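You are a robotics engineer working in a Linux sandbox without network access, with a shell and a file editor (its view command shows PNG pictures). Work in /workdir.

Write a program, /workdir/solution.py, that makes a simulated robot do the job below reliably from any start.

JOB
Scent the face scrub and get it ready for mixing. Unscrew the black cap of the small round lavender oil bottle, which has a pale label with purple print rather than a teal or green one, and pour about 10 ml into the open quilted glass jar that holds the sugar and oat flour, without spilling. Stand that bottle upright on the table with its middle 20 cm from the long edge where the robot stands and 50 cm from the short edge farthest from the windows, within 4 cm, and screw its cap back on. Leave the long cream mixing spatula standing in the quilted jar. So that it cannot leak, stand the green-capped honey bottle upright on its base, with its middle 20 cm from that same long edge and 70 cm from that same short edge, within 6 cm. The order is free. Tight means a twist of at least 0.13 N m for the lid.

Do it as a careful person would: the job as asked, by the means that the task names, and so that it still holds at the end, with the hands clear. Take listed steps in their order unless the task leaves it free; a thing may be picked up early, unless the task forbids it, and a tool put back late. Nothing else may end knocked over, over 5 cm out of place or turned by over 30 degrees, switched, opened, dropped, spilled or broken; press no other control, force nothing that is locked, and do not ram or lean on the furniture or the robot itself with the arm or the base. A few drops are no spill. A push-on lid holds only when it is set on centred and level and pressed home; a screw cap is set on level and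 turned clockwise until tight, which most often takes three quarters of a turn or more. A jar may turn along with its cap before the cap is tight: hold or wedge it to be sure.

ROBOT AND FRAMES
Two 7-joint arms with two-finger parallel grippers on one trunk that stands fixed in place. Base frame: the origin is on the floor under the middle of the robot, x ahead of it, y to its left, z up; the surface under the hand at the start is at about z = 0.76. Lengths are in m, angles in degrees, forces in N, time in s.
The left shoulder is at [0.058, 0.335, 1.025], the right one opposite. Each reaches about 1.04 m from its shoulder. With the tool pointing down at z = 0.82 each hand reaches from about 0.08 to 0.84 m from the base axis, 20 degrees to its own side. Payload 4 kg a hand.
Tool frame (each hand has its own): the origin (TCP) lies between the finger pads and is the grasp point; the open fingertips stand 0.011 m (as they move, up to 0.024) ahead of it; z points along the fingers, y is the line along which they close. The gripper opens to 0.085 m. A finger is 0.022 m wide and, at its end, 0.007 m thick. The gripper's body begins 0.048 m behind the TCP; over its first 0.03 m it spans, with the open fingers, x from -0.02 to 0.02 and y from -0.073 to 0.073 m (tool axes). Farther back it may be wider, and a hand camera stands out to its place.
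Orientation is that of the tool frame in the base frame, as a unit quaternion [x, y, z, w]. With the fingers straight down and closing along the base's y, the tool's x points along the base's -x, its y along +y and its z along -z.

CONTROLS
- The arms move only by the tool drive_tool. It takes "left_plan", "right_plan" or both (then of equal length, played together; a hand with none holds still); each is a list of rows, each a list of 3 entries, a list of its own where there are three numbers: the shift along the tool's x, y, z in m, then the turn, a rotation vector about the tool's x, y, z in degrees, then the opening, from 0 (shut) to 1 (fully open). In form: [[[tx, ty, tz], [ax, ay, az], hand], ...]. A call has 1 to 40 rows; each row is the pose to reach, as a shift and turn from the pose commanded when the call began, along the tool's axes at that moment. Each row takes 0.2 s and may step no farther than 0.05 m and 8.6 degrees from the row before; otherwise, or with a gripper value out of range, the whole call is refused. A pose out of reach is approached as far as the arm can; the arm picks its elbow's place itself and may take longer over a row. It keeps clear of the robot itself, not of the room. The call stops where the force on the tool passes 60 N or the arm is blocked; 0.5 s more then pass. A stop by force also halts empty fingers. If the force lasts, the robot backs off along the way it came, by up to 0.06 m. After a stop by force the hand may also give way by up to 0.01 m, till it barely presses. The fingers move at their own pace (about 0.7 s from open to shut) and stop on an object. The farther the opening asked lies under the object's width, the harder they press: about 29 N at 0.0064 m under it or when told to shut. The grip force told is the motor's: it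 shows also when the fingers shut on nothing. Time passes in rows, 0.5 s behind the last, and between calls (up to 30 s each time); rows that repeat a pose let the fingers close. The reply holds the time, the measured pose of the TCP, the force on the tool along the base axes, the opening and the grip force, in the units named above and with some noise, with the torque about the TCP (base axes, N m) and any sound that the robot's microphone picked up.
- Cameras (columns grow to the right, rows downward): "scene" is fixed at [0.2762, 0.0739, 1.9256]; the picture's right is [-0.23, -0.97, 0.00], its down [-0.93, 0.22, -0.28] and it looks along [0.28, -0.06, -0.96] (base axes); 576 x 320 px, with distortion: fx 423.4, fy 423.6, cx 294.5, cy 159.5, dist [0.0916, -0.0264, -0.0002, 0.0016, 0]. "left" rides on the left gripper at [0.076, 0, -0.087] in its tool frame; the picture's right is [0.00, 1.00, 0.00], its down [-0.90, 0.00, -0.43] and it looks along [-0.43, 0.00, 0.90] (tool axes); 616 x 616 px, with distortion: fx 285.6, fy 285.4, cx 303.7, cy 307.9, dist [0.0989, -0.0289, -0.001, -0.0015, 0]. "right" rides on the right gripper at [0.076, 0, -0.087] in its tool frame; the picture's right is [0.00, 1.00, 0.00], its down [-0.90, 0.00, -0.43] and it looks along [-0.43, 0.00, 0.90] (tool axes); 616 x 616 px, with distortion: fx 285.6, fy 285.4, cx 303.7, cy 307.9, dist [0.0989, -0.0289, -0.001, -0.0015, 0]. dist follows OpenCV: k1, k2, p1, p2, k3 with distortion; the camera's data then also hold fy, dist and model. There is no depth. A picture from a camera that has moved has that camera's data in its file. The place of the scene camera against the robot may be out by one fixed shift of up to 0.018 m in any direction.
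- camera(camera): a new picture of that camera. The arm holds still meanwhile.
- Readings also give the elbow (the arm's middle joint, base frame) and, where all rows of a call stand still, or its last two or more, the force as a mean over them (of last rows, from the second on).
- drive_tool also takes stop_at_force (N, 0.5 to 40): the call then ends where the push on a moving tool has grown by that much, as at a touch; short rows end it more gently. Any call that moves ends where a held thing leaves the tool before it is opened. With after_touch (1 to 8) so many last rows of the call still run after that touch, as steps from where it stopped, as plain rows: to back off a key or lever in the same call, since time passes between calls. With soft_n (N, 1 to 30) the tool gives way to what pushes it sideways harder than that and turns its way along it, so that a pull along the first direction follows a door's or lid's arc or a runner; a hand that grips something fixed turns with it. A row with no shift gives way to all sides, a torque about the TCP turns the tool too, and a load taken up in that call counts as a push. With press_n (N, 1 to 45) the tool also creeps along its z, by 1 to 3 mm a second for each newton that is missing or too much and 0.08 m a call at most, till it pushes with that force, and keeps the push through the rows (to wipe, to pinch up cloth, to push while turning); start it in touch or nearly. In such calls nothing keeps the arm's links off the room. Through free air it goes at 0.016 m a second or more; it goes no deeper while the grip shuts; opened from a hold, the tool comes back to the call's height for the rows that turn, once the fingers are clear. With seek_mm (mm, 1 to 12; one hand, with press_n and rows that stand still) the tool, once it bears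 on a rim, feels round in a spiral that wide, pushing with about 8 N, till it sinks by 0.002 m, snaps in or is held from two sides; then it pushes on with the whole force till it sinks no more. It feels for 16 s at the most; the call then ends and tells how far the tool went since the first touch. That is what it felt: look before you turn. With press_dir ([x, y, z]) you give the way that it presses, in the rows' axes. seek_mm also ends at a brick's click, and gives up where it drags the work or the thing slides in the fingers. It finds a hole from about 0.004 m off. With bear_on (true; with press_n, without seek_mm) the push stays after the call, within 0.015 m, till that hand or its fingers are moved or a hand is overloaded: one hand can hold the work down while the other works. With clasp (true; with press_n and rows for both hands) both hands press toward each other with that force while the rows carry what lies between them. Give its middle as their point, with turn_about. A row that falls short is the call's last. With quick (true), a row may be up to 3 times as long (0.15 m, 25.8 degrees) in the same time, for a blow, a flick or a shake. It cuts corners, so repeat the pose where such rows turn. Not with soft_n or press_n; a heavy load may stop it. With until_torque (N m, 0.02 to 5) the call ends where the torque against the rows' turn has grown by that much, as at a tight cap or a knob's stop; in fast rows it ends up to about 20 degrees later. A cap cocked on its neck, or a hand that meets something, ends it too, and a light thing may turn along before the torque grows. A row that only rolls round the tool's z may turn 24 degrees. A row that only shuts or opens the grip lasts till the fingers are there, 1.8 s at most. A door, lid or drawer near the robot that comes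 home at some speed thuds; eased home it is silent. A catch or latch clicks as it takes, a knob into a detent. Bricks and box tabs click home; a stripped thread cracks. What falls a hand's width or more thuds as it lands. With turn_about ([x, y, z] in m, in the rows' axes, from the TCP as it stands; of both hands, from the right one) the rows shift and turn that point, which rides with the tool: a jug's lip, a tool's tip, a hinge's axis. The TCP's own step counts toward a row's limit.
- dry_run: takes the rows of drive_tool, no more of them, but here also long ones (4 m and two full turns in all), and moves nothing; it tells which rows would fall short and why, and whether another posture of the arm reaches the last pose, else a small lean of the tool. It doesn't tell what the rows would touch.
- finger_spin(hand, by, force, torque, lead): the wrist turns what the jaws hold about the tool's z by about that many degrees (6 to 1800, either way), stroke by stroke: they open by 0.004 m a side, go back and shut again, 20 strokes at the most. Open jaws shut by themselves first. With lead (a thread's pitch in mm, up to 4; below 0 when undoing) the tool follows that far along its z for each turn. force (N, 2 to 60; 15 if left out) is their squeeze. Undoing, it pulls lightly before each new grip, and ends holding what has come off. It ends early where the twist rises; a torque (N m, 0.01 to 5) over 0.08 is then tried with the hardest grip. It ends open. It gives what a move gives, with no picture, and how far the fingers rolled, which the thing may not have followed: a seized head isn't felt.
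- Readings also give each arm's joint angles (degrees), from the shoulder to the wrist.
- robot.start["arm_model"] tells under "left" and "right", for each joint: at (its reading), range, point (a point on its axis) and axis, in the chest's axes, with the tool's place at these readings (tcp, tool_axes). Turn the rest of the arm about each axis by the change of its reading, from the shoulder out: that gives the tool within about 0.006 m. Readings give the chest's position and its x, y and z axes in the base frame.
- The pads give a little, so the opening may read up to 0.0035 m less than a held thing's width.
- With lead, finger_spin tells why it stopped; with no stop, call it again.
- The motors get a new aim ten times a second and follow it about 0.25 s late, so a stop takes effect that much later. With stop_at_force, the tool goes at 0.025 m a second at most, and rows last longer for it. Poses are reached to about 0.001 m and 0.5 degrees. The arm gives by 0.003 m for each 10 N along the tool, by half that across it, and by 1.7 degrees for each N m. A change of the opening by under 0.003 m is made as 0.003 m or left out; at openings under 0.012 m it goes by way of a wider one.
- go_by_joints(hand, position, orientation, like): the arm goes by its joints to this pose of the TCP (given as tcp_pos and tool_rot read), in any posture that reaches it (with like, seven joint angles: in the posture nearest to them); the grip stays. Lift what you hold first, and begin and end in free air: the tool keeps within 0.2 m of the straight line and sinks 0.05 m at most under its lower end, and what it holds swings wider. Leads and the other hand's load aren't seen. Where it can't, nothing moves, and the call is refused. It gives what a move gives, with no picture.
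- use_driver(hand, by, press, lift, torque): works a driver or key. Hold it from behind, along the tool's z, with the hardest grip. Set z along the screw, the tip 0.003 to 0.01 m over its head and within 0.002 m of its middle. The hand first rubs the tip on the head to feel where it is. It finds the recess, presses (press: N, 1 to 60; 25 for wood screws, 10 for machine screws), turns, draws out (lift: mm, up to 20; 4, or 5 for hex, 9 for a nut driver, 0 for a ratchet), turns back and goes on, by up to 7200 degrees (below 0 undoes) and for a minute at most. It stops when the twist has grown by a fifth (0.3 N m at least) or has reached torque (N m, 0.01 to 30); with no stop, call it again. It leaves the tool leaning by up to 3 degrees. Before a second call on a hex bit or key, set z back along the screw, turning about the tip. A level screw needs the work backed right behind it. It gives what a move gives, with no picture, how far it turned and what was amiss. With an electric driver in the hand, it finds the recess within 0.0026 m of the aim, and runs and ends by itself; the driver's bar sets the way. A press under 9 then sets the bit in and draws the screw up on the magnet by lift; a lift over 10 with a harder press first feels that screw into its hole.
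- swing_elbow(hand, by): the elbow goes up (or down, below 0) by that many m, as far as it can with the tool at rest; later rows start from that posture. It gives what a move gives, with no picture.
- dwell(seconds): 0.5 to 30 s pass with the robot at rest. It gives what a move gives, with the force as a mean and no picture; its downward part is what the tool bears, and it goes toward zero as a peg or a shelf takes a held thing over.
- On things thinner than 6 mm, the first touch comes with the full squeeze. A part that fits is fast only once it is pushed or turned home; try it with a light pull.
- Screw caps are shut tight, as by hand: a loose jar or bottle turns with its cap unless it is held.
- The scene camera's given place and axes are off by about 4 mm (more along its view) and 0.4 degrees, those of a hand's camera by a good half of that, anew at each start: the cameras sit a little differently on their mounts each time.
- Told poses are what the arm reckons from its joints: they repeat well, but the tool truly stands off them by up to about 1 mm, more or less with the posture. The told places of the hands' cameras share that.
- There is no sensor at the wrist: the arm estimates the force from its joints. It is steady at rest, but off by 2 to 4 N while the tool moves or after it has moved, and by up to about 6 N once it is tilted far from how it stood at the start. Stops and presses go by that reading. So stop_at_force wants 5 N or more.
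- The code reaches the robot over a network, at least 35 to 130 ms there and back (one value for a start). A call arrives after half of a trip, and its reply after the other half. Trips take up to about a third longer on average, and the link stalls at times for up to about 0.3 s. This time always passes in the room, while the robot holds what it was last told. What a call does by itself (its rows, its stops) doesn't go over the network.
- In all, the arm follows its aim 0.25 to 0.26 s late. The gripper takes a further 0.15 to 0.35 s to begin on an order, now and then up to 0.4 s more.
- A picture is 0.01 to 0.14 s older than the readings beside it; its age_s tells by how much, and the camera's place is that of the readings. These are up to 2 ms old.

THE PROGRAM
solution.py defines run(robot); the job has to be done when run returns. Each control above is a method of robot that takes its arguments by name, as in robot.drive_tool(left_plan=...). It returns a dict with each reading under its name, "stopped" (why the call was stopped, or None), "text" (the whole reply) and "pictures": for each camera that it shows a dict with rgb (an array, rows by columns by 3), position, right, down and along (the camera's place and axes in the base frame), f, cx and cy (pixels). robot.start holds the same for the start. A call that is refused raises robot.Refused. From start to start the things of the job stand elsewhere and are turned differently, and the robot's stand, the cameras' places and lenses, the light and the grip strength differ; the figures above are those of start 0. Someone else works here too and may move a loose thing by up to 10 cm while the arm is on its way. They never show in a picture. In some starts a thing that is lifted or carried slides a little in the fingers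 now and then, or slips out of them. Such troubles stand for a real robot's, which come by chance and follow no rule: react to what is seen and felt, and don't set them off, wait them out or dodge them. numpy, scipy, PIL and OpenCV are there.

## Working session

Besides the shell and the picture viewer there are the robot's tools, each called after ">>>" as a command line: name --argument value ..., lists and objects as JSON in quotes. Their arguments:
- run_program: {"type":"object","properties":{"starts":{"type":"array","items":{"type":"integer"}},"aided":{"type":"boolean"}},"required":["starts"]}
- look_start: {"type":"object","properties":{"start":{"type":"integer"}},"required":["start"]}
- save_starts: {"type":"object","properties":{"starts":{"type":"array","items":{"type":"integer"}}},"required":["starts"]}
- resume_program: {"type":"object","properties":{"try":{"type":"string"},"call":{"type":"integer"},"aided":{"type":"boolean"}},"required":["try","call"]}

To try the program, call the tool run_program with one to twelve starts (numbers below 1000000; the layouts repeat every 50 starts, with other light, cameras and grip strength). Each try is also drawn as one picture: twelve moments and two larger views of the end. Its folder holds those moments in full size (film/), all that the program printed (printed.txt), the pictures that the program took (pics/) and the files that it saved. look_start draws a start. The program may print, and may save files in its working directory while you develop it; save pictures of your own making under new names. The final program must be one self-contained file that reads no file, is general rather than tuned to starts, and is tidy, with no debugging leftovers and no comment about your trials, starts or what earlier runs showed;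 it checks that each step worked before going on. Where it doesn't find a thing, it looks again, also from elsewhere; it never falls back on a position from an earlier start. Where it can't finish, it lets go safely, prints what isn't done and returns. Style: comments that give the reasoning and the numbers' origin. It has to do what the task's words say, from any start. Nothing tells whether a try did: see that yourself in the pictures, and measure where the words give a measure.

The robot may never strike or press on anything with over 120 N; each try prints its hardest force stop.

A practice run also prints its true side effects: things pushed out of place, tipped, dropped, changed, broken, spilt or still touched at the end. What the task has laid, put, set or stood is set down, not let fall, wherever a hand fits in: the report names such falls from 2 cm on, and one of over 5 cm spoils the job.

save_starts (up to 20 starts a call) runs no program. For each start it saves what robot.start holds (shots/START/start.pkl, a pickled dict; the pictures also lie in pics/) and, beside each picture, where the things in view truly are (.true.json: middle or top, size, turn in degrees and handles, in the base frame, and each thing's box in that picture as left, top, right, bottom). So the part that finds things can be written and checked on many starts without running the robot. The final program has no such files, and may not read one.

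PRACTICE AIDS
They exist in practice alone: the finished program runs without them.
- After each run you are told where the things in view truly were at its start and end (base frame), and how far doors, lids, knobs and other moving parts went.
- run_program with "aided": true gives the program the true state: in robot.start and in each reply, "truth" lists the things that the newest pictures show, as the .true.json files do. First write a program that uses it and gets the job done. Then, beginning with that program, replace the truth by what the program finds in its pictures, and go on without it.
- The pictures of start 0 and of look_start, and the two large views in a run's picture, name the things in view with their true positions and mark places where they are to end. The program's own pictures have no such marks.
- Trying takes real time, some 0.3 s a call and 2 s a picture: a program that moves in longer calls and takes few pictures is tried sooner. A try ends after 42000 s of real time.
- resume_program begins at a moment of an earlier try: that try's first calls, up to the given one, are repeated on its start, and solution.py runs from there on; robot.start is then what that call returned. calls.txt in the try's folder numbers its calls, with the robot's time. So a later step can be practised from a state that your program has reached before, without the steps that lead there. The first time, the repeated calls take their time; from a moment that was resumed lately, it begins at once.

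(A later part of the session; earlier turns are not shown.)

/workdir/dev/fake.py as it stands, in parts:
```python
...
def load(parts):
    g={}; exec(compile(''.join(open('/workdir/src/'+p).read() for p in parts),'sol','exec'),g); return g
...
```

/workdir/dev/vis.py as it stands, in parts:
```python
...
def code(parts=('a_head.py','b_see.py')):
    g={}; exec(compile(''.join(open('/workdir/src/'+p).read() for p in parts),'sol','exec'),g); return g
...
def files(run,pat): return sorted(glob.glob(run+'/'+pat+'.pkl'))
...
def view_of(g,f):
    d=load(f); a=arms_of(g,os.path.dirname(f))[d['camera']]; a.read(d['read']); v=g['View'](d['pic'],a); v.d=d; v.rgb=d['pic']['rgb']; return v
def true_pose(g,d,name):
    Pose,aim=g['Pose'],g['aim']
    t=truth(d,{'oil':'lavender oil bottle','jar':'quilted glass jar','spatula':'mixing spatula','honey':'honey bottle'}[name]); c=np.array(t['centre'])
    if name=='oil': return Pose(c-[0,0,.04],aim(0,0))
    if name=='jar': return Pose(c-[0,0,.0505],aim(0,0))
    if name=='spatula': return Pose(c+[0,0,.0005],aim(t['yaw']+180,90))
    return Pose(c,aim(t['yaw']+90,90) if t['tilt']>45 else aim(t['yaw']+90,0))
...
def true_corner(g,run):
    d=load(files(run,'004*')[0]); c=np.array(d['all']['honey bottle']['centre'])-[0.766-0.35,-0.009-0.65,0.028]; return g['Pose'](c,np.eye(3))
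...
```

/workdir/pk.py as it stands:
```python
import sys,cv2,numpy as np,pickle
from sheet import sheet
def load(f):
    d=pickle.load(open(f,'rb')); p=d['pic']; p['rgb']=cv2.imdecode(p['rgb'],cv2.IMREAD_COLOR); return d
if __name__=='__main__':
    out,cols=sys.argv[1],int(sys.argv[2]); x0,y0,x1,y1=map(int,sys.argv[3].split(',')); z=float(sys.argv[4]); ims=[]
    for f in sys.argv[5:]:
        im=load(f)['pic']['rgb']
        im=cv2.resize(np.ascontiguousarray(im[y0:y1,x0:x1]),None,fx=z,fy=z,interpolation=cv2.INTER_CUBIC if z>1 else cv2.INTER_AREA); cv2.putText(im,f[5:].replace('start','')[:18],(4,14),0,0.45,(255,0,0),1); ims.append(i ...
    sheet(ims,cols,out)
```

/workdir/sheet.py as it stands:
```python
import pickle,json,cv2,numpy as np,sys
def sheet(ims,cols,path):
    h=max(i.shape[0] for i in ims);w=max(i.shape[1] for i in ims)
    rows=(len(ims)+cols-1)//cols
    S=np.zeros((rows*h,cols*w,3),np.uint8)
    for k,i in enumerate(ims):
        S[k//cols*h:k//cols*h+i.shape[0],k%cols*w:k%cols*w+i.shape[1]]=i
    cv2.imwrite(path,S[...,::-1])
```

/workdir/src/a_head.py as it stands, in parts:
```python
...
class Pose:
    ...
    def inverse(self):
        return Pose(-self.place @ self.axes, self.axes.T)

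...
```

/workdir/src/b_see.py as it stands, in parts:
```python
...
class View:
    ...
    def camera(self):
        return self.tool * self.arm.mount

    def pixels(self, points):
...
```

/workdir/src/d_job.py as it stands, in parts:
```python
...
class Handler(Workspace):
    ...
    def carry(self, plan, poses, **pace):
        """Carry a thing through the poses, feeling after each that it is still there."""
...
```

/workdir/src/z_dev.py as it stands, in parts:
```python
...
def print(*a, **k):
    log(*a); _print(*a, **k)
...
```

```bash
cd /workdir && sed -n 290,297p src/d_job.py; grep -n "^#1[0-5][0-9] \|FIND\|IS_THERE" runs/024_start11/log.txt | awk -F: '$1>100 && $1<260' | cut -c1-230 | sed -n 1,110p
```

```text
                if not self.is_promising(arm, [Leg(hand, hand_balls(FULL_OPENING * flanks.grip.opening),
                                                   (name,), margin=margin)]):
                    continue
                for skew, aside in itertools.product((55, 40, 70, -55, -40, -70, 25, 85), (0.0, 0.04, -0.04)):
                    key = (arm.name, final, roll, along, extra, skew, aside, *goal)
                    plan = Transfer(arm, name, flanks.grip, start, hold, key)
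                    yield self.raising(plan, goal, arm.bearing(goal) - arm.side * skew, final, aside, margin)

107:    FIND oil n1 [0.506, 0.149, 0.76] up1 err[3, 0, 0] 0.2s
114:    FIND spatula n1 [0.825, -0.334, 0.762] up0 err[-1, 0, 0] 0.3s
120:    IS_THERE ('spatula', True) 0.0s
125:    FIND spatula n1 [0.826, -0.336, 0.762] up0 err[-2, -1, 0] 0.3s
128:    FIND spatula n1 [0.827, -0.336, 0.762] up0 err[-1, -1, 0] 0.2s
132:#100 t246 drive r move<descend<take<shift_spatula p[0.8158, -0.3855, 0.7904] w0.0340 F[1.0, -0.3, -0.6] q[-8, 69, 11, 38, -28, 64, -78] 
133:#101 pic 030_take_r lav[0.503,0.149,0.8] y-96 t0 qui[0.846,-0.165,0.811] y131 t0 mix[0.828,-0.335,0.762] y83 t0 hon[0.716,-0.009,0.788] y-66 t90
134:    IS_THERE ('spatula', True) 0.0s
135:#102 t248 drive r grip<take<shift_spatula<work p[0.8159, -0.3855, 0.7905] w0.0000 F[1.0, -0.4, -0.6] q[-8, 69, 11, 38, -28, 64, -78] 
136:#103 t249 drive r grip<take<shift_spatula<work p[0.8158, -0.3855, 0.7905] w0.0340 F[1.0, -0.4, -0.6] q[-8, 69, 11, 38, -28, 64, -78] 
137:#104 t251 drive r move<take<shift_spatula<work p[0.797, -0.4029, 0.8591] w0.0340 F[0.6, -1.1, -2.4] q[-9, 62, 11, 41, -28, 68, -77] 
138:#105 pic 031_take_r lav[0.503,0.149,0.8] y-96 t0 qui[0.846,-0.165,0.811] y131 t0 mix[0.829,-0.335,0.762] y85 t0 hon[0.716,-0.009,0.788] y-66 t90
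139:    FIND spatula n1 [0.828, -0.336, 0.762] up0 err[-1, -1, 0] 0.3s
140:#106 t252 drive r move<travel<take<shift_spatula p[0.8009, -0.4042, 0.8585] w0.0340 F[-0.4, -1.3, -1.1] q[-9, 64, 11, 37, -27, 71, -77] 
141:#107 pic 032_take_r lav[0.503,0.149,0.8] y-96 t0 qui[0.846,-0.165,0.811] y131 t0 mix[0.829,-0.335,0.762] y85 t0 hon[0.716,-0.009,0.788] y-66 t90
142:    FIND spatula n1 [0.828, -0.337, 0.762] up0 err[-1, -2, 0] 0.2s
143:#108 t254 drive r move<take<shift_spatula<work p[0.8016, -0.4051, 0.8589] w0.0340 F[0.3, -0.7, 0.2] q[-10, 64, 10, 38, -28, 70, -75] 
144:#109 t257 drive r move<descend<take<shift_spatula p[0.8178, -0.3869, 0.7957] w0.0340 F[0.5, -0.5, -0.3] q[-8, 70, 10, 34, -28, 67, -76] 
145:#110 t260 drive r move<descend<take<shift_spatula p[0.8189, -0.3875, 0.7884] w0.0340 F[-0.2, -0.6, 0.9] q[-8, 71, 10, 34, -28, 66, -76] stopped in row 10 (right hand): the force on the tool changed by as much as was asked; the
146:#111 t260 drive r move<descend<take<shift_spatula p[0.8187, -0.3875, 0.7904] w0.0340 F[-0.1, -1.1, -0.1] q[-8, 70, 10, 35, -28, 66, -76] 
147:#112 pic 033_take_r lav[0.503,0.149,0.8] y-96 t0 qui[0.846,-0.165,0.811] y131 t0 mix[0.829,-0.335,0.762] y85 t0 hon[0.716,-0.009,0.788] y-66 t90
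148:    IS_THERE ('spatula', True) 0.0s
149:#113 t262 drive r grip<take<shift_spatula<work p[0.8187, -0.3877, 0.79] w0.0000 F[0.2, -1.7, -1.0] q[-8, 70, 10, 35, -28, 66, -76] 
150:#114 t263 drive r grip<take<shift_spatula<work p[0.8187, -0.3878, 0.7899] w0.0340 F[-0.7, -1.1, -0.1] q[-8, 70, 10, 35, -28, 66, -76] 
151:#115 t265 drive r move<take<shift_spatula<work p[0.8013, -0.4049, 0.8599] w0.0340 F[0.0, 1.3, -0.3] q[-10, 64, 10, 37, -27, 71, -76] 
152:#116 pic 034_take_r lav[0.503,0.149,0.8] y-96 t0 qui[0.846,-0.165,0.811] y131 t0 mix[0.831,-0.335,0.762] y87 t0 hon[0.716,-0.009,0.788] y-66 t90
153:    FIND spatula n1 [0.831, -0.336, 0.762] up0 err[0, -1, 0] 0.2s
154:#117 t266 drive r move<travel<take<shift_spatula p[0.8066, -0.4045, 0.8583] w0.0340 F[-1.6, -0.4, 0.4] q[-10, 66, 10, 33, -27, 74, -75] 
155:#118 pic 035_take_r lav[0.503,0.149,0.8] y-96 t0 qui[0.846,-0.165,0.811] y131 t0 mix[0.831,-0.335,0.762] y87 t0 hon[0.716,-0.009,0.788] y-66 t90
156:    FIND spatula n1 NONE 0.2s
157:#119 t270 drive r move<travel<try_to_go<look_from p[0.6705, -0.3355, 1.02] w0.0340 F[1.5, -1.2, 1.4] q[-3, 22, -3, 96, 1, 28, 0] 
158:#120 pic 036_look_from_r lav[0.503,0.149,0.8] y-96 t0 qui[0.846,-0.165,0.811] y131 t0 mix[0.831,-0.335,0.762] y87 t0 hon[0.716,-0.009,0.788] y-66 t90
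159:#121 t273 drive r move<travel<try_to_go<go p[0.4199, -0.4202, 1.1004] w0.0340 F[1.2, -1.6, -1.1] q[-19, -5, 1, 105, -8, 62, 22] 
160:#122 t278 drive l move<travel<try_to_go<look_from p[0.7088, -0.2316, 1.0182] w0.0472 F[-2.0, -1.4, -0.3] q[40, 62, -8, 19, 8, 64, -2] 
161:#123 pic 037_look_from_l lav[0.503,0.149,0.8] y-96 t0 qui[0.846,-0.165,0.811] y131 t0 mix[0.831,-0.335,0.762] y87 t0 hon[0.716,-0.009,0.788] y-66 t90
162:    FIND spatula n2 [0.832, -0.334, 0.762] up0 err[1, 1, 0] 0.3s
163:#124 t285 drive r move<travel<take<shift_spatula p[0.8071, -0.3794, 0.8598] w0.0340 F[1.7, -0.4, 1.3] q[0, 61, 14, 42, -14, 64, -83] 
164:#125 pic 038_take_r lav[0.503,0.149,0.8] y-96 t0 qui[0.846,-0.165,0.811] y131 t0 mix[0.831,-0.335,0.762] y87 t0 hon[0.716,-0.009,0.788] y-66 t90
165:    FIND spatula n1 [0.831, -0.334, 0.762] up0 err[0, 1, 0] 0.2s
166:#126 t287 drive r move<take<shift_spatula<work p[0.8036, -0.3769, 0.8582] w0.0340 F[0.8, -2.2, 0.7] q[1, 60, 14, 45, -14, 62, -83] 
167:#127 t290 drive r move<descend<take<shift_spatula p[0.8239, -0.3781, 0.7945] w0.0340 F[0.7, -1.1, 1.2] q[0, 68, 13, 39, -15, 60, -82] 
168:#128 t293 drive r move<descend<take<shift_spatula p[0.8238, -0.3782, 0.7872] w0.0340 F[0.8, 0.0, 0.8] q[0, 68, 14, 39, -15, 60, -83] stopped in row 10 (right hand): the force on the tool changed by as much as was asked; the co
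169:#129 t294 drive r move<descend<take<shift_spatula p[0.824, -0.3782, 0.7894] w0.0340 F[1.4, -0.2, 0.2] q[0, 68, 14, 39, -15, 60, -83] 
170:#130 pic 039_take_r lav[0.503,0.149,0.8] y-96 t0 qui[0.846,-0.165,0.811] y131 t0 mix[0.831,-0.335,0.762] y87 t0 hon[0.716,-0.009,0.788] y-66 t90
171:    IS_THERE ('spatula', True) 0.0s
172:#131 t295 drive r grip<take<shift_spatula<work p[0.824, -0.3781, 0.7893] w0.0000 F[1.3, -0.2, 0.2] q[0, 68, 14, 39, -15, 60, -83] 
173:#132 t297 drive r grip<take<shift_spatula<work p[0.824, -0.3781, 0.7893] w0.0340 F[1.3, -0.1, 0.2] q[0, 68, 14, 39, -15, 60, -83] 
174:#133 t298 drive r move<take<shift_spatula<work p[0.8043, -0.3778, 0.8584] w0.0340 F[0.9, 0.4, -1.0] q[1, 60, 14, 44, -14, 63, -83] 
175:#134 pic 040_take_r lav[0.503,0.149,0.8] y-96 t0 qui[0.846,-0.165,0.811] y131 t0 mix[0.832,-0.335,0.762] y88 t0 hon[0.716,-0.009,0.788] y-66 t90
176:    FIND spatula n1 NONE 0.2s
177:#135 t303 drive l move<travel<try_to_go<go p[0.419, 0.4202, 1.0997] w0.0472 F[-1.3, -2.3, 1.5] q[-3, -6, 15, 106, -5, 62, 20] 
178:#136 t307 drive r move<travel<try_to_go<look_from p[0.67, -0.3343, 1.0201] w0.0340 F[0.2, -0.2, -0.2] q[-6, 22, -8, 96, 6, 28, -4] 
179:#137 pic 041_look_from_r lav[0.503,0.149,0.8] y-96 t0 qui[0.846,-0.165,0.811] y131 t0 mix[0.832,-0.335,0.762] y88 t0 hon[0.716,-0.009,0.788] y-66 t90
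180:#138 t309 drive r move<travel<try_to_go<go p[0.4205, -0.4196, 1.0994] w0.0340 F[0.5, -0.3, 1.5] q[-26, -5, -5, 105, -9, 62, 24] 
181:#139 t315 drive l move<travel<try_to_go<look_from p[0.7086, -0.2295, 1.0191] w0.0472 F[-0.3, -0.3, 1.0] q[39, 62, -9, 20, 9, 64, -2] 
182:#140 pic 042_look_from_l lav[0.503,0.149,0.8] y-96 t0 qui[0.846,-0.165,0.811] y131 t0 mix[0.832,-0.335,0.762] y88 t0 hon[0.716,-0.009,0.788] y-66 t90
183:    FIND spatula n2 NONE 0.4s
184:#141 t321 drive l move<travel<try_to_go<go p[0.4207, 0.4206, 1.0971] w0.0472 F[-1.4, 0.9, 0.9] q[-5, -6, 14, 106, -6, 61, 21] 
185:#142 t324 drive r move<travel<try_to_go<look_from p[0.6996, -0.4272, 1.0193] w0.0340 F[-0.2, 0.6, -0.5] q[-30, 35, -14, 74, -25, 53, 67] 
186:#143 pic 043_look_from_r lav[0.503,0.149,0.8] y-96 t0 qui[0.846,-0.165,0.811] y131 t0 mix[0.832,-0.335,0.762] y88 t0 hon[0.716,-0.009,0.788] y-66 t90
187:    FIND spatula n3 NONE 0.7s
188:#144 t327 drive r move<travel<try_to_go<go p[0.4197, -0.4202, 1.0999] w0.0340 F[-0.6, -0.6, 0.1] q[-26, -5, -5, 105, -9, 62, 24] 
189:#145 t331 drive r move<travel<try_to_go<look_from p[0.6995, -0.241, 1.0196] w0.0340 F[0.6, 0.5, 1.1] q[24, 33, 6, 76, 31, 54, -69] 
190:#146 pic 044_look_from_r lav[0.503,0.149,0.8] y-96 t0 qui[0.846,-0.165,0.811] y131 t0 mix[0.832,-0.335,0.762] y88 t0 hon[0.716,-0.009,0.788] y-66 t90
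191:    FIND spatula n3 NONE 0.7s
192:    FIND spatula n4 NONE 1.1s
193:#147 t335 drive r move<travel<try_to_go<go p[0.4193, -0.42, 1.0995] w0.0340 F[0.0, -1.8, -0.2] q[-10, -6, 8, 106, -6, 61, 21] 
194:#148 t340 drive l move<travel<try_to_go<look_from p[0.7791, -0.1255, 0.9692] w0.0472 F[-1.8, -2.6, -0.4] q[16, 67, -14, 29, -32, 59, 68] 
195:#149 pic 045_look_from_l lav[0.503,0.149,0.8] y-96 t0 qui[0.846,-0.165,0.811] y131 t0 mix[0.832,-0.335,0.762] y88 t0 hon[0.716,-0.009,0.788] y-66 t90
196:    FIND spatula n3 NONE 0.4s
197:    FIND spatula n5 NONE 1.3s
198:#150 t344 drive r move<travel<try_to_go<look_from p[0.4198, -0.3002, 1.0998] w0.0340 F[-0.6, -1.1, -0.7] q[-3, -7, -8, 107, 1, 60, -6] 
199:#151 pic 046_look_from_r lav[0.503,0.149,0.8] y-96 t0 qui[0.846,-0.165,0.811] y131 t0 mix[0.832,-0.335,0.762] y88 t0 hon[0.716,-0.009,0.788] y-66 t90
200:    FIND spatula n3 NONE 0.6s
201:    FIND spatula n6 NONE 1.6s
202:#152 t350 drive l move<travel<try_to_go<go p[0.4193, 0.4204, 1.0983] w0.0472 F[-1.3, -1.2, 1.6] q[-5, -6, 14, 106, -6, 61, 21] 
203:#153 t353 drive r move<travel<try_to_go<look_from p[0.5202, -0.1397, 1.0785] w0.0340 F[-0.4, -0.7, 0.7] q[10, 5, -32, 115, 61, 36, -83] 
204:#154 pic 047_look_from_r lav[0.503,0.149,0.8] y-96 t0 qui[0.846,-0.165,0.811] y131 t0 mix[0.832,-0.335,0.762] y88 t0 hon[0.716,-0.009,0.788] y-66 t90
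205:    FIND spatula n3 NONE 0.7s
206:    FIND spatula n7 NONE 2.0s
207:#155 t358 drive l move<travel<try_to_go<look_from p[0.4006, 0.4504, 1.1006] w0.0472 F[-1.0, -0.5, -0.5] q[-6, 10, 15, 86, -1, 90, 21] 
208:#156 pic 048_look_from_l lav[0.503,0.149,0.8] y-96 t0 qui[0.846,-0.165,0.811] y131 t0 mix[0.832,-0.335,0.762] y88 t0 hon[0.716,-0.009,0.788] y-66 t90
209:    FIND spatula n3 [0.828, -0.333, 0.762] up0 err[-4, 2, 0] 0.7s
210:#157 t362 drive r move<travel<take<shift_spatula p[0.8046, -0.4028, 0.8603] w0.0340 F[-0.3, -0.8, 0.2] q[-18, 67, -23, 33, 5, 71, -84] 
211:#158 pic 049_take_r lav[0.503,0.149,0.8] y-96 t0 qui[0.846,-0.165,0.811] y131 t0 mix[0.832,-0.335,0.762] y88 t0 hon[0.716,-0.009,0.788] y-66 t90
212:    FIND spatula n1 [0.831, -0.336, 0.762] up0 err[-1, -1, 0] 0.2s
214:#159 t368 drive r move<travel<try_to_go<go p[0.4193, -0.4209, 1.0991] w0.0340 F[0.4, -1.1, -0.6] q[-69, -7, -43, 104, -14, 63, 30] 
217:    FIND spatula n1 [0.831, -0.336, 0.762] up0 err[-1, -1, 0] 0.2s
223:    IS_THERE ('spatula', True) 0.0s
228:    FIND spatula n1 NONE 0.3s
234:    FIND spatula n2 NONE 0.5s
238:    FIND spatula n3 NONE 0.7s
242:    FIND spatula n3 [0.834, -0.334, 0.762] up0 err[1, 1, 0] 0.7s
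245:    FIND spatula n1 NONE 0.3s
251:    FIND spatula n2 [0.834, -0.334, 0.762] up0 err[1, 1, 0] 0.3s
254:    FIND spatula n1 [0.832, -0.335, 0.762] up0 err[-1, 0, 0] 0.3s
```

```bash
cd /workdir && cat dev/pk.py 2>/dev/null | head -30 || true; ls dev; ls pk.py 2>/dev/null; sed -n 108,133p runs/024_start11/log.txt | cut -c1-250
```

```text
base.py
e1.py
e10.py
e11.py
e2.py
e3.py
e4.py
e5.py
e6.py
e7.py
e8.py
e9.py
ed.py
fake.py
ff.sh
fitctl.py
kin.py
parts.py
pourlib.py
rep.py
tfind.py
vis.py
pk.py
#80 t206 drive r move<travel<try_to_go<go p[0.4853, -0.2178, 1.0396] w0.0693 F[-0.6, 0.7, -0.9] q[-33, 41, -5, 122, 100, -89, -17] 
#81 t216 go_by r go_by_joints<travel<try_to_go<go p[0.4207, -0.4199, 1.1001] w0.0693 F[0.0, 0.2, -0.4] q[-14, -6, 5, 105, -7, 62, 22] 
#82 t217 drive r move<travel<try_to_go<go p[0.4193, -0.42, 1.1001] w0.0693 F[0.3, 0.0, 0.7] q[-14, -6, 4, 105, -6, 62, 21] 
#83 t220 drive l move<travel<try_to_go<go p[0.4202, 0.4201, 1.1] w0.0472 F[0.8, -0.1, 0.1] q[0, -6, 17, 106, -4, 61, 19] 
#84 t224 drive r move<travel<take<shift_spatula p[0.7913, -0.3966, 0.8605] w0.0343 F[0.9, -1.4, 0.2] q[-8, 60, 12, 46, -28, 65, -79] 
#85 pic 026_take_r lav[0.503,0.149,0.8] y-96 t0 qui[0.846,-0.165,0.811] y131 t0 mix[0.826,-0.334,0.762] y79 t0 hon[0.716,-0.009,0.788] y-66 t90
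    FIND spatula n1 [0.825, -0.334, 0.762] up0 err[-1, 0, 0] 0.3s
#86 t225 drive r move<take<shift_spatula<work p[0.7911, -0.3992, 0.8593] w0.0343 F[-0.3, -0.4, 0.6] q[-8, 60, 12, 46, -28, 65, -80] 
#87 t228 drive r move<descend<take<shift_spatula p[0.81, -0.3836, 0.7954] w0.0343 F[-0.8, -0.7, 0.7] q[-6, 66, 11, 44, -29, 60, -80] 
#88 t231 drive r move<descend<take<shift_spatula p[0.8105, -0.384, 0.7884] w0.0343 F[0.1, -1.5, 1.3] q[-6, 67, 12, 43, -29, 60, -80] stopped in row 9 (right hand): the force on the tool changed by as much as was asked; the commanded pose now lies on 
#89 t232 drive r move<descend<take<shift_spatula p[0.8106, -0.3837, 0.7904] w0.0343 F[0.6, -1.0, 0.1] q[-6, 67, 12, 43, -29, 60, -80] 
#90 pic 027_take_r lav[0.503,0.149,0.8] y-96 t0 qui[0.846,-0.165,0.811] y131 t0 mix[0.826,-0.334,0.762] y79 t0 hon[0.716,-0.009,0.788] y-66 t90
    IS_THERE ('spatula', True) 0.0s
#91 t233 drive r grip<take<shift_spatula<work p[0.8105, -0.384, 0.7897] w0.0000 F[0.6, -0.7, 0.0] q[-6, 67, 12, 43, -29, 60, -80] 
#92 t235 drive r grip<take<shift_spatula<work p[0.8106, -0.384, 0.7908] w0.0340 F[0.1, -0.1, -0.6] q[-6, 67, 12, 43, -29, 60, -80] 
#93 t236 drive r move<take<shift_spatula<work p[0.7914, -0.3997, 0.8579] w0.0340 F[-0.7, -2.2, 0.0] q[-8, 60, 12, 46, -28, 65, -79] 
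#94 pic 028_take_r lav[0.503,0.149,0.8] y-96 t0 qui[0.846,-0.165,0.811] y131 t0 mix[0.828,-0.335,0.762] y83 t0 hon[0.716,-0.009,0.788] y-66 t90
    FIND spatula n1 [0.826, -0.336, 0.762] up0 err[-2, -1, 0] 0.3s
#95 t238 drive r move<travel<take<shift_spatula p[0.796, -0.4023, 0.8596] w0.0340 F[0.4, -0.2, -1.0] q[-9, 62, 11, 41, -28, 68, -78] 
#96 pic 029_take_r lav[0.503,0.149,0.8] y-96 t0 qui[0.846,-0.165,0.811] y131 t0 mix[0.828,-0.335,0.762] y83 t0 hon[0.716,-0.009,0.788] y-66 t90
    FIND spatula n1 [0.827, -0.336, 0.762] up0 err[-1, -1, 0] 0.2s
#97 t239 drive r move<take<shift_spatula<work p[0.7979, -0.4027, 0.8588] w0.0340 F[0.3, -0.8, 0.1] q[-9, 62, 11, 40, -28, 69, -77] 
#98 t243 drive r move<descend<take<shift_spatula p[0.816, -0.3851, 0.7963] w0.0340 F[0.1, -1.7, 1.1] q[-8, 69, 11, 38, -28, 65, -78] 
#99 t246 drive r move<descend<take<shift_spatula p[0.8156, -0.3856, 0.7883] w0.0340 F[0.8, -0.5, 0.8] q[-8, 69, 11, 38, -28, 64, -78] stopped in row 10 (right hand): the force on the tool changed by as much as was asked; the commanded pose now lies o
#100 t246 drive r move<descend<take<shift_spatula p[0.8158, -0.3855, 0.7904] w0.0340 F[1.0, -0.3, -0.6] q[-8, 69, 11, 38, -28, 64, -78] 
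#101 pic 030_take_r lav[0.503,0.149,0.8] y-96 t0 qui[0.846,-0.165,0.811] y131 t0 mix[0.828,-0.335,0.762] y83 t0 hon[0.716,-0.009,0.788] y-66 t90
```

```bash
cd /workdir && cat dev/pk.py pk.py 2>/dev/null | head -30; cat dev/vis.py | head -60; python pk.py v/a.png 3 0,0,616,616 0.8 runs/024_start11/026_take_r.pkl runs/024_start11/027_take_r.pkl runs/024_start11/035_take_r.pkl runs/024_start11/041_look_from_r.pkl runs/024_start11/042_look_from_l.pkl runs/024_start11/044_look_from_r.pkl; ls v/a.png
```

```text
import sys,cv2,numpy as np,pickle
from sheet import sheet
def load(f):
    d=pickle.load(open(f,'rb')); p=d['pic']; p['rgb']=cv2.imdecode(p['rgb'],cv2.IMREAD_COLOR); return d
if __name__=='__main__':
    out,cols=sys.argv[1],int(sys.argv[2]); x0,y0,x1,y1=map(int,sys.argv[3].split(',')); z=float(sys.argv[4]); ims=[]
    for f in sys.argv[5:]:
        im=load(f)['pic']['rgb']
        im=cv2.resize(np.ascontiguousarray(im[y0:y1,x0:x1]),None,fx=z,fy=z,interpolation=cv2.INTER_CUBIC if z>1 else cv2.INTER_AREA); cv2.putText(im,f[5:].replace('start','')[:18],(4,14),0,0.45,(255,0,0),1); ims.append(im)
    sheet(ims,cols,out)
"""offline harness: pictures with truth"""
import os,sys,glob,pickle,json,time
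import numpy as np,cv2
from types import SimpleNamespace
sys.path.insert(0,'/workdir')
from sheet import sheet
def code(parts=('a_head.py','b_see.py')):
    g={}; exec(compile(''.join(open('/workdir/src/'+p).read() for p in parts),'sol','exec'),g); return g
def load(f):
    d=pickle.load(open(f,'rb')); p=d['pic']; p['rgb']=cv2.imdecode(p['rgb'],cv2.IMREAD_COLOR); d['file']=f; return d
def runs(pat='0[12]*'):
    return [r for r in sorted(glob.glob('/workdir/runs/'+pat)) if int(os.path.basename(r)[:3])>=17]
def files(run,pat): return sorted(glob.glob(run+'/'+pat+'.pkl'))
def truth(d,name):
    t=d['truth'] or []
    for x in t:
        if x['name']==name: return x
    return d['all'].get(name)
def short(f): return f.split('runs/')[1].replace('start','').replace('.pkl','')[:22]
def mark(im,px,col=(255,0,0),z=1,o=(0,0)):
    for u,v in np.reshape(px,(-1,2)):
        if np.isfinite(u) and abs(u)<5000 and abs(v)<5000: cv2.circle(im,(int(round(((u-o[0]+.5)*z-.5)*4)),int(round(((v-o[1]+.5)*z-.5)*4))),4,col,-1,cv2.LINE_AA,2)
def crop(rgb,c,h,z):
    x0,y0=int(c[0]-h),int(c[1]-h); P=cv2.copyMakeBorder(rgb,700,700,700,700,0)
    x0=int(np.clip(x0,-690,1300-2*h)); y0=int(np.clip(y0,-690,1300-2*h))
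    return cv2.resize(P[y0+700:y0+700+2*h,x0+700:x0+700+2*h],None,fx=z,fy=z,interpolation=cv2.INTER_CUBIC),(x0,y0)
def label(im,t): cv2.putText(im,t,(3,12),0,0.42,(255,0,0),1); return im
_cal={}
def start_of(run):
    n=int(run.split('start')[1].split('/')[0]); f=f'/workdir/shots/{n}/start.pkl'
    return pickle.load(open(f if os.path.exists(f) else '/workdir/shots/0/start.pkl','rb'))
def arms_of(g,run,calibrate=True):
    if run not in _cal:
        st=start_of(run); A={h:g['Arm'](SimpleNamespace(start=st),h) for h in('left','right')}
        for f in (files(run,'00[24]*') if calibrate else []):
            d=load(f); a=A[d['camera']]; a.read(d['read']); g['calibrate'](a,g['View'](d['pic'],a))
        _cal[run]=A
    return _cal[run]
def view_of(g,f):
    d=load(f); a=arms_of(g,os.path.dirname(f))[d['camera']]; a.read(d['read']); v=g['View'](d['pic'],a); v.d=d; v.rgb=d['pic']['rgb']; return v
def true_pose(g,d,name):
    Pose,aim=g['Pose'],g['aim']
    t=truth(d,{'oil':'lavender oil bottle','jar':'quilted glass jar','spatula':'mixing spatula','honey':'honey bottle'}[name]); c=np.array(t['centre'])
    if name=='oil': return Pose(c-[0,0,.04],aim(0,0))
    if name=='jar': return Pose(c-[0,0,.0505],aim(0,0))
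    if name=='spatula': return Pose(c+[0,0,.0005],aim(t['yaw']+180,90))
    return Pose(c,aim(t['yaw']+90,90) if t['tilt']>45 else aim(t['yaw']+90,0))
def rectify(v,pose,xr,yr,z=0,res=0.0004):
    X,Y=np.meshgrid(np.arange(xr[1],xr[0],-res),np.arange(yr[0],yr[1],res),indexing='ij'); P=pose.carry(np.dstack([X,Y,0*X+z]))
    return cv2.remap(v.rgb,v.pixels(P).astype(np.float32),None,cv2.INTER_CUBIC)

def true_corner(g,run):
    d=load(files(run,'004*')[0]); c=np.array(d['all']['honey bottle']['centre'])-[0.766-0.35,-0.009-0.65,0.028]; return g['Pose'](c,np.eye(3))
def true_held(g,v):
    """bottle pose from truth centre, axis taken as the hand's x (holder views)"""
    t=truth(v.d,'lavender oil bottle'); ax=v.tool.axes
    return g['Pose'](np.array(t['centre'])-ax[:,0]*0.04,ax)
v/a.png
```

View /workdir/v/a.png

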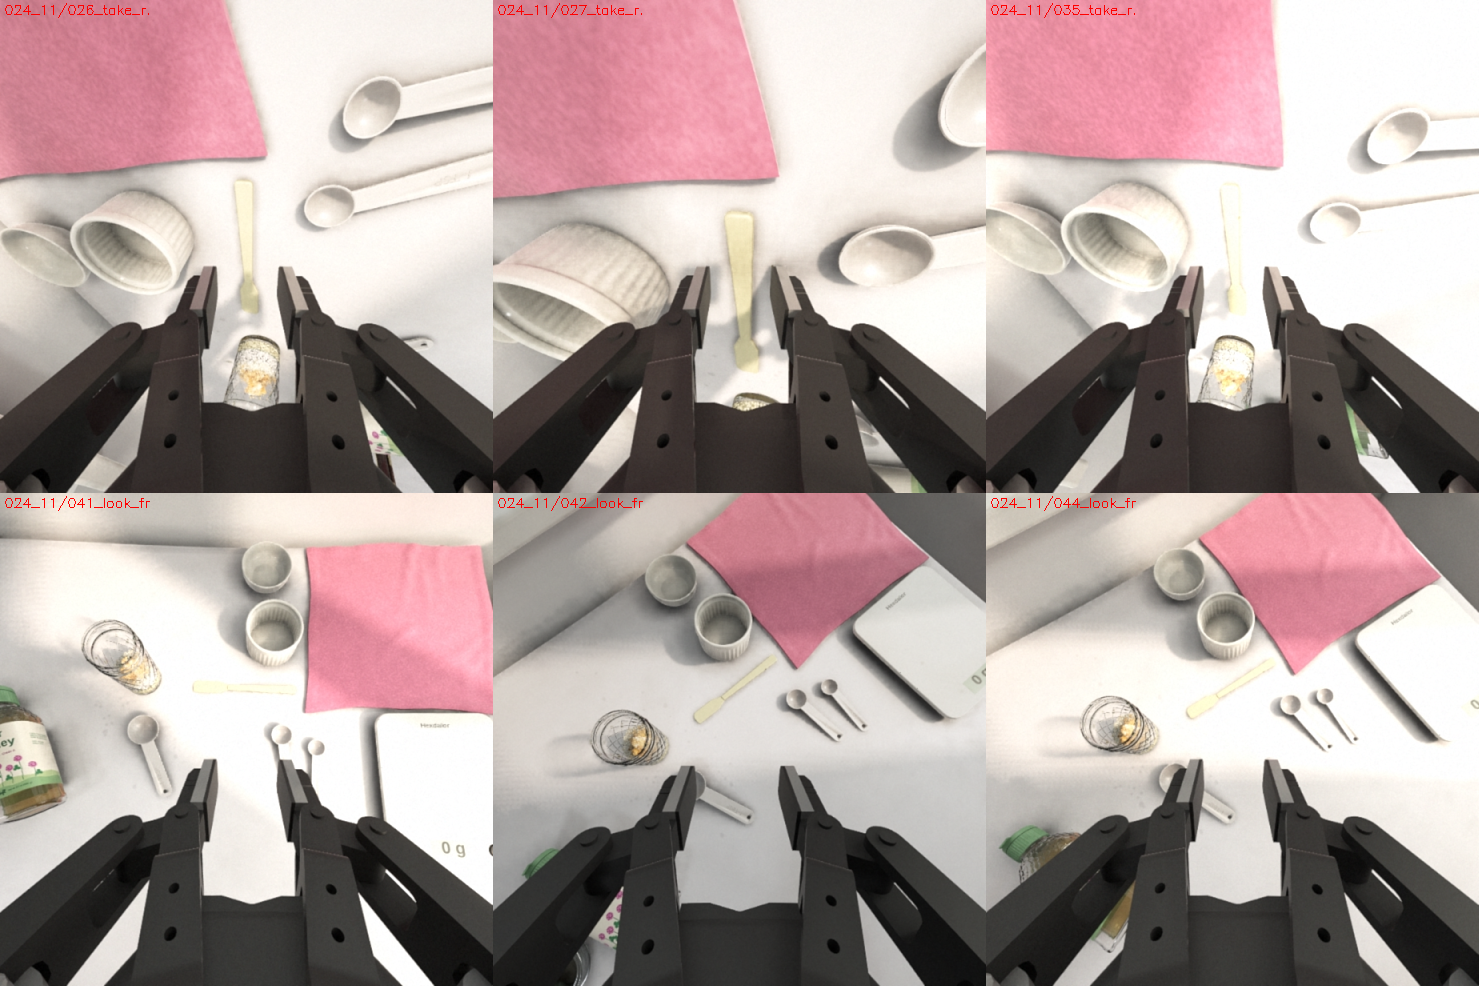

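```bash
cd /workdir && cat dev/ff.sh; cat dev/fake.py | head -150; cat src/b_stub.py
```

```text
#!/bin/sh
cd /workdir; (timeout 570 python dev/fake.py $(seq 0 2 39) > v/f1.txt &  timeout 570 python dev/fake.py $(seq 1 2 39) > v/f2.txt; wait); sort -n v/f1.txt v/f2.txt | cut -c1-${1:-200}
"""kinematic stand-in for the robot: checks plans offline with true places"""
import os,pickle,json,sys,time,io,contextlib
import numpy as np
def load(parts):
    g={}; exec(compile(''.join(open('/workdir/src/'+p).read() for p in parts),'sol','exec'),g); return g
class Fake:
    class Refused(Exception): pass
    def __init__(s,g,n,edit=None):
        s.g=g; s.start=pickle.load(open(f'/workdir/shots/{n}/start.pkl','rb')); s.A={h:g['Arm'](s,h) for h in('left','right')}
        s.q={h:s.A[h].joints for h in s.A}; s.w={h:0.085 for h in s.A}; s.t=0; s.nj=0; T={}; s.keys=[]
        for c in('scene','left','right'):
            for t in json.load(open(f'/workdir/shots/{n}/pics/000_{c}.true.json'))['things']: T.setdefault(t['name'],t)
        Pose,over,aim=g['Pose'],g['over'],g['aim']; h=np.array(T['honey bottle']['centre']); sp=T['mixing spatula']
        s.W=g['WORLD']={'corner':h-[0.766-0.35,-0.009-0.65,0.028],'oil':Pose(over(h+[0.019,0.274,0],0),aim(0,0)),'jar':Pose(over(T['quilted glass jar']['centre'],0),aim(0,0)),
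            'spatula':Pose(over(sp['centre'],0.0025),aim(sp['yaw']+180,90)),'honey':Pose(over(h,0.028),aim(T['honey bottle']['yaw']+90,90))}
        if edit: edit(s.W)
    def reply(s,stopped=None):
        r={'stopped':stopped,'text':'come off, rose to the torque','fingers rolled':270,'clock':s.t}
        for h,a in s.A.items():
            P=a.linkage(s.q[h])[0]; r[h+'_tcp_pos']=P.place; r[h+'_tool_rot']=s.g['Rotation'].from_matrix(P.axes).as_quat(); r[h+'_joint angles']=s.q[h]; r[h+'_gripper_width']=s.w[h]
        return r
    def drive_tool(s,left_plan=None,right_plan=None,stop_at_force=None,**kw):
        h='left' if left_plan else 'right'; rows=left_plan or right_plan; a=s.A[h]; g=s.g; P=a.linkage(s.q[h])[0]; last=g['Pose']([0,0,0],np.eye(3)); assert len(rows)<=40
        f=sys._getframe(); names=[]; loc={}
        while f: names.append(f.f_code.co_name); loc.setdefault(f.f_code.co_name,f.f_locals); f=f.f_back
        if 'seek_mm' in kw: rows=[[[0,0,0.017],[0,0,0],0]]
        stop=None
        if stop_at_force==6:
            z=loc['set_down']['plan'].down.place[2] if 'set_down' in names else loc['descend']['plan'].grasp.place[2] if 'descend' in names else 0
            keep=[r for r in rows if P.carry(r[0])[2]>z-0.001]
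            if len(keep)<len(rows): stop='touch'
            rows=keep
        for sh,rv,op in rows:
            row=g['Pose'](sh,g['turn'](rv)); d,an=last.gap_to(row); assert d<=0.05 and an<=8.6,(d,an); last=row
            for _ in range(4): s.q[h]=np.clip(a.toward(s.q[h],P*row)[0],a.limits[:,0],a.limits[:,1])
            if op>0: s.w[h]=op*0.085
            elif 'take' in names: gr=loc['take']['plan'].grip; s.w[h]=(gr.least+gr.most)/2
            elif s.w[h]>0.06 and ('hand_over' in names): s.w[h]=0.031
            elif 0.04<s.w[h]<0.05: s.w[h]=0.0236
        s.t+=0.5+0.2*len(rows)
        if 'set_down' in names and stop:
            p=loc['set_down']['plan']; s.W[p.name]=p.down*p.hold.inverse(); s.keys.append(p.name[0]+':'+','.join(str(k)[0] if isinstance(k,(str,bool)) else '%.3g'%k for k in (p.key or ())[:7]))
        return s.reply(stop)
    def go_by_joints(s,hand,like,**kw): s.q[hand]=np.array(like); s.t+=8; s.nj+=1; return s.reply()
    def finger_spin(s,**kw): s.t+=30; return s.reply()
    def dwell(s,seconds): s.t+=seconds; return s.reply()
    def camera(s,camera): return {'pictures':{camera:None}}
def one(n,edit=None):
    import traceback
    g=load(['a_head.py','b_stub.py','c_move.py','d_job.py']); r=Fake(g,n,edit and (lambda W:edit(g,W))); t=time.time()
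    try:
        with contextlib.redirect_stdout(io.StringIO()) as o: g['run'](r)
        res=' '.join(l for l in o.getvalue().split('\n') if l) or 'ok'
    except Exception as e: res=repr(e)+' '+'<'.join(f.name+':'+str(f.lineno) for f in traceback.extract_tb(e.__traceback__)[::-1])
    return '%d t%.0f j%d cpu%.0f %s %s'%(n,r.t,r.nj,time.time()-t,' '.join(r.keys),res[:400])
if __name__=='__main__':
    for n in map(int,sys.argv[1:]): print(one(n),flush=True)


class View:
    def __init__(self, picture, arm): self.tool = arm.pose
    def hide_balls(self, balls): pass
KINDS = {'oil': [None]}
held_looks = hanging_looks = None
def calibrate(arm, view): pass
def find_corner(views): return Pose(WORLD['corner'], np.eye(3))
def find(name, views, corner, near=None, others=()): return WORLD[name]
def sightings(views, kind, corner):
    c = WORLD['corner'] - [0.35, 0.65, 0.76]
    return [(1, Pose(c + p, np.eye(3))) for p in ([0.75, 0.335, 0.76], [0.71, 0.195, 0.76], [0.665, 0.575, 0.76])]
def is_there(name, view, pose): return True
def shows_spatula_in(view, jar): return True
def fit_in_hand(view, looks, tool, hold): return hold
def oil_level(views, holds, highest): return 25.3 if highest > 0.06 else 15.3
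def oil_below(level): return level
```

```bash
cd /workdir && cat > t.py <<'E'
import json,glob,pickle,numpy as np
for n in range(40):
    T={}
    for f in glob.glob(f'shots/{n}/pics/*.true.json')+glob.glob(f'shots/{n}/*.true.json'):
        d=json.load(open(f)); d=d.get('things',d) if isinstance(d,dict) else d
        for x in d: T[x['name']]=x
    s=T.get('mixing spatula'); j=T.get('quilted glass jar'); h=T['honey bottle']
    if not s: print(n,'none'); continue
    c=np.array(s['centre']); a=np.radians(s['yaw']+180); g=c[:2]+0.045*np.array([np.cos(a),np.sin(a)])
    d=g-[0.058,-0.335]; b=np.degrees(np.arctan2(d[1],d[0]))
    print(n,c.round(3),'yaw',s['yaw'],'dist %.3f'%np.linalg.norm(d),'rel %d'%((s['yaw']+180-b+180)%360-180),'table',(c-h['centre']+[0.766,-0.009,0])[:2].round(3),'jar',(np.array(j['centre'])-h['centre']+[0.766,-0.009,0])[:2].round(3) if j else None, s['size'] if n==0 else '')
E
python t.py
```

```text
0 [ 0.607 -0.317  0.762] yaw -173.0 dist 0.594 rel 4 table [ 0.607 -0.317] jar [ 0.611 -0.207] [0.175, 0.021, 0.005]
1 [ 0.58  -0.157  0.762] yaw 87.0 dist 0.536 rel -107 table [ 0.58  -0.257] jar [ 0.94  -0.009] 
2 [ 0.585 -0.169  0.762] yaw 95.0 dist 0.545 rel -97 table [ 0.635 -0.219] jar [ 0.922 -0.149] 
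3 [ 0.482 -0.22   0.762] yaw 73.0 dist 0.417 rel -116 table [ 0.532 -0.27 ] jar [ 0.968 -0.108] 
4 [ 0.53  -0.178  0.762] yaw 110.0 dist 0.501 rel -83 table [ 0.58  -0.228] jar [ 0.945 -0.066] 
5 [ 0.638 -0.091  0.762] yaw -103.0 dist 0.657 rel 50 table [ 0.638 -0.191] jar [ 0.944 -0.122] 
6 [ 0.581 -0.247  0.762] yaw 107.0 dist 0.538 rel -77 table [ 0.631 -0.297] jar [ 0.908 -0.166] 
7 [ 0.508 -0.346  0.762] yaw -127.0 dist 0.478 rel 50 table [ 0.608 -0.346] jar [ 0.934 -0.019] 
8 [ 0.539 -0.36   0.762] yaw -39.0 dist 0.446 rel 140 table [ 0.539 -0.46 ] jar [0.982 0.008] 
9 [ 0.548 -0.311  0.762] yaw -70.0 dist 0.479 rel 102 table [ 0.598 -0.361] jar [ 0.569 -0.203] 
10 [ 0.507 -0.216  0.762] yaw -36.0 dist 0.437 rel 124 table [ 0.557 -0.216] jar [ 0.702 -0.312] 
11 [ 0.826 -0.334  0.762] yaw 79.0 dist 0.761 rel -97 table [ 0.876 -0.334] jar [ 0.896 -0.165] 
12 [ 0.497 -0.247  0.762] yaw -173.0 dist 0.493 rel -3 table [ 0.597 -0.297] jar [ 0.966 -0.238] 
13 [ 0.468 -0.261  0.762] yaw 119.0 dist 0.433 rel -65 table [ 0.518 -0.361] jar [ 0.971 -0.023] 
14 [ 0.592 -0.297  0.762] yaw -105.0 dist 0.552 rel 66 table [ 0.642 -0.347] jar [ 0.922 -0.151] 
15 [ 0.575 -0.056  0.762] yaw 97.0 dist 0.573 rel -107 table [ 0.625 -0.156] jar [0.957 0.001] 
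16 [ 0.548 -0.294  0.762] yaw 161.0 dist 0.533 rel -21 table [ 0.598 -0.294] jar [ 0.761 -0.099] 
17 [ 0.84  -0.133  0.762] yaw -134.0 dist 0.846 rel 29 table [ 0.94  -0.233] jar [ 0.929 -0.017] 
18 [ 0.511 -0.294  0.762] yaw -95.0 dist 0.465 rel 74 table [ 0.561 -0.394] jar [ 0.942 -0.184] 
19 [ 0.494 -0.097  0.762] yaw -43.0 dist 0.484 rel 103 table [ 0.544 -0.147] jar [ 0.913 -0.228] 
20 [ 0.505 -0.234  0.762] yaw -180.0 dist 0.502 rel -11 table [ 0.555 -0.284] jar [ 0.994 -0.047] 
21 [ 0.632 -0.277  0.762] yaw -83.0 dist 0.578 rel 86 table [ 0.632 -0.327] jar [ 0.611 -0.177] 
22 [ 0.488 -0.125  0.762] yaw 135.0 dist 0.495 rel -66 table [ 0.588 -0.175] jar [ 0.896 -0.132] 
23 [ 0.465 -0.276  0.762] yaw 1.0 dist 0.367 rel 171 table [ 0.515 -0.376] jar [ 0.591 -0.194] 
24 [ 0.471 -0.209  0.762] yaw 124.0 dist 0.447 rel -67 table [ 0.471 -0.309] jar [ 0.75  -0.314] 
25 [ 0.693 -0.246  0.762] yaw -25.0 dist 0.604 rel 144 table [ 0.693 -0.296] jar [ 0.944 -0.109] 
26 [ 0.503 -0.297  0.762] yaw -99.0 dist 0.459 rel 70 table [ 0.603 -0.297] jar [0.936 0.025] 
27 [ 0.484 -0.178  0.762] yaw -102.0 dist 0.480 rel 53 table [ 0.534 -0.178] jar [ 0.909 -0.151] 
28 [ 0.46  -0.16   0.762] yaw 124.0 dist 0.449 rel -73 table [ 0.51 -0.26] jar [ 0.939 -0.059] 
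29 [ 0.609 -0.242  0.762] yaw 180.0 dist 0.603 rel -8 table [ 0.659 -0.292] jar [0.922 0.039] 
30 [ 0.511 -0.182  0.762] yaw 66.0 dist 0.449 rel -128 table [ 0.611 -0.232] jar [ 0.952 -0.17 ] 
31 [ 0.563 -0.161  0.762] yaw 73.0 dist 0.509 rel -121 table [ 0.613 -0.211] jar [ 0.761 -0.099] 
32 [ 0.535 -0.191  0.762] yaw 42.0 dist 0.458 rel -152 table [ 0.585 -0.241] jar [ 0.761 -0.099] 
33 [ 0.7   -0.192  0.762] yaw 166.0 dist 0.698 rel -24 table [ 0.7   -0.292] jar [ 0.93  -0.019] 
34 [ 0.632 -0.273  0.762] yaw -178.0 dist 0.622 rel -3 table [ 0.732 -0.323] jar [ 0.898 -0.158] 
35 [ 0.568 -0.124  0.762] yaw 99.0 dist 0.543 rel -98 table [ 0.618 -0.174] jar [ 0.962 -0.171] 
36 [ 0.931 -0.192  0.762] yaw -27.0 dist 0.849 rel 141 table [ 0.931 -0.242] jar [ 0.775 -0.316] 
37 [ 0.567 -0.255  0.762] yaw 92.0 dist 0.512 rel -91 table [ 0.617 -0.305] jar [ 0.898 -0.25 ] 
38 [ 0.512 -0.311  0.762] yaw 81.0 dist 0.447 rel -96 table [ 0.562 -0.361] jar [ 1.002 -0.06 ] 
39 [ 0.543 -0.332  0.762] yaw -89.0 dist 0.487 rel 85 table [ 0.593 -0.332] jar [ 0.92  -0.104] 
```

```bash
cd /workdir && cat > t.py <<'E'
from dev.vis import *
g=code(); run='/workdir/runs/024_start11'; corner=true_corner(g,run)
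for tag in ('026','035','040','041','042','043','044','045','046'):
    v=view_of(g,files(run,tag+'*')[0]); P=true_pose(g,v.d,'spatula'); k=g['KINDS']['spatula'][0]
    S=g['sightings']([v],k,corner,P)
    s,Q=g['refine']([v],k.looks,P,[[1,0,0,0,0,0],[0,1,0,0,0,0],[0,0,0,0,0,600]],(0.003,0.002))
    marks=k.looks(Q.inverse().carry(v.camera.place),0.002)
    each=[round(float(g['agreement']([v],[[m]],Q.place[None],Q.axes)[0]),2) for m in marks]
    B=g['blobs']([v],k.blob,0.7625,P.place[:2]-0.22,P.place[:2]+0.22,3); spot=P.carry([-0.06,0,0]); d=np.linalg.norm(B-spot,axis=1)
    px=v.pixels(Q.carry([[-0.06,0,0],[0.05,0,0],[-0.06,0.02,0]])).astype(int)
    print(tag,'true %.2f'%s,each,'blobs',len(B),'nearest %.3f rank %d'%(d.min(),d.argmin()),[(round(a,2),round(g['apart'](b.place,P.place),3)) for a,b in S[:3]],[v.rgb[y,x].tolist() for x,y in px])
E
python t.py
```

```text
026 true 0.70 [0.86, 0.52, 0.56, 0.91] blobs 9 nearest 0.006 rank 0 [(np.float64(0.69), np.float64(0.002)), (np.float64(0.31), np.float64(0.105)), (np.float64(0.21), np.float64(0.174))] [[205, 197, 159], [255, 248, 219], [253, 244, 237]]
035 true 0.39 [0.53, 0.2, 0.24, 0.91] blobs 16 nearest 0.010 rank 1 [(np.float64(0.34), np.float64(0.109)), (np.float64(0.3), np.float64(0.057)), (np.float64(0.26), np.float64(0.149))] [[255, 255, 224], [255, 253, 246], [255, 254, 254]]
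040 true 0.44 [0.63, 0.24, 0.18, 0.91] blobs 14 nearest 0.015 rank 1 [(np.float64(0.44), np.float64(0.001)), (np.float64(0.34), np.float64(0.059)), (np.float64(0.3), np.float64(0.087))] [[254, 255, 225], [252, 253, 237], [255, 255, 255]]
041 true 0.44 [0.52, 0.27, 0.3, 0.91] blobs 18 nearest 0.020 rank 3 [(np.float64(0.44), np.float64(0.001)), (np.float64(0.27), np.float64(0.063)), (np.float64(0.24), np.float64(0.125))] [[255, 255, 222], [255, 255, 233], [253, 252, 253]]
042 true 0.60 [0.59, 0.52, 0.51, 0.91] blobs 10 nearest 0.015 rank 2 [(np.float64(0.6), np.float64(0.003)), (np.float64(0.37), np.float64(0.026)), (np.float64(0.3), np.float64(0.111))] [[224, 217, 183], [226, 220, 187], [227, 221, 219]]
043 true 0.32 [0.41, 0.17, 0.12, 0.91] blobs 11 nearest 0.020 rank 2 [(np.float64(0.32), np.float64(0.002)), (np.float64(0.23), np.float64(0.08)), (np.float64(0.22), np.float64(0.113))] [[253, 252, 225], [255, 254, 243], [255, 255, 255]]
044 true 0.49 [0.53, 0.35, 0.42, 0.91] blobs 13 nearest 0.002 rank 3 [(np.float64(0.49), np.float64(0.002)), (np.float64(0.22), np.float64(0.106)), (np.float64(0.22), np.float64(0.121))] [[252, 251, 210], [255, 255, 220], [252, 253, 251]]
045 true 0.58 [0.61, 0.46, 0.45, 0.91] blobs 5 nearest 0.015 rank 1 [(np.float64(0.58), np.float64(0.002)), (np.float64(0.38), np.float64(0.109)), (np.float64(0.2), np.float64(0.191))] [[238, 230, 193], [242, 235, 202], [245, 241, 237]]
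046 true 0.75 [0.7, 0.82, 0.58, 0.84] blobs 13 nearest 0.016 rank 3 [(np.float64(0.75), np.float64(0.003)), (np.float64(0.37), np.float64(0.12)), (np.float64(0.34), np.float64(0.083))] [[50, 50, 48], [246, 239, 206], [249, 242, 235]]
```

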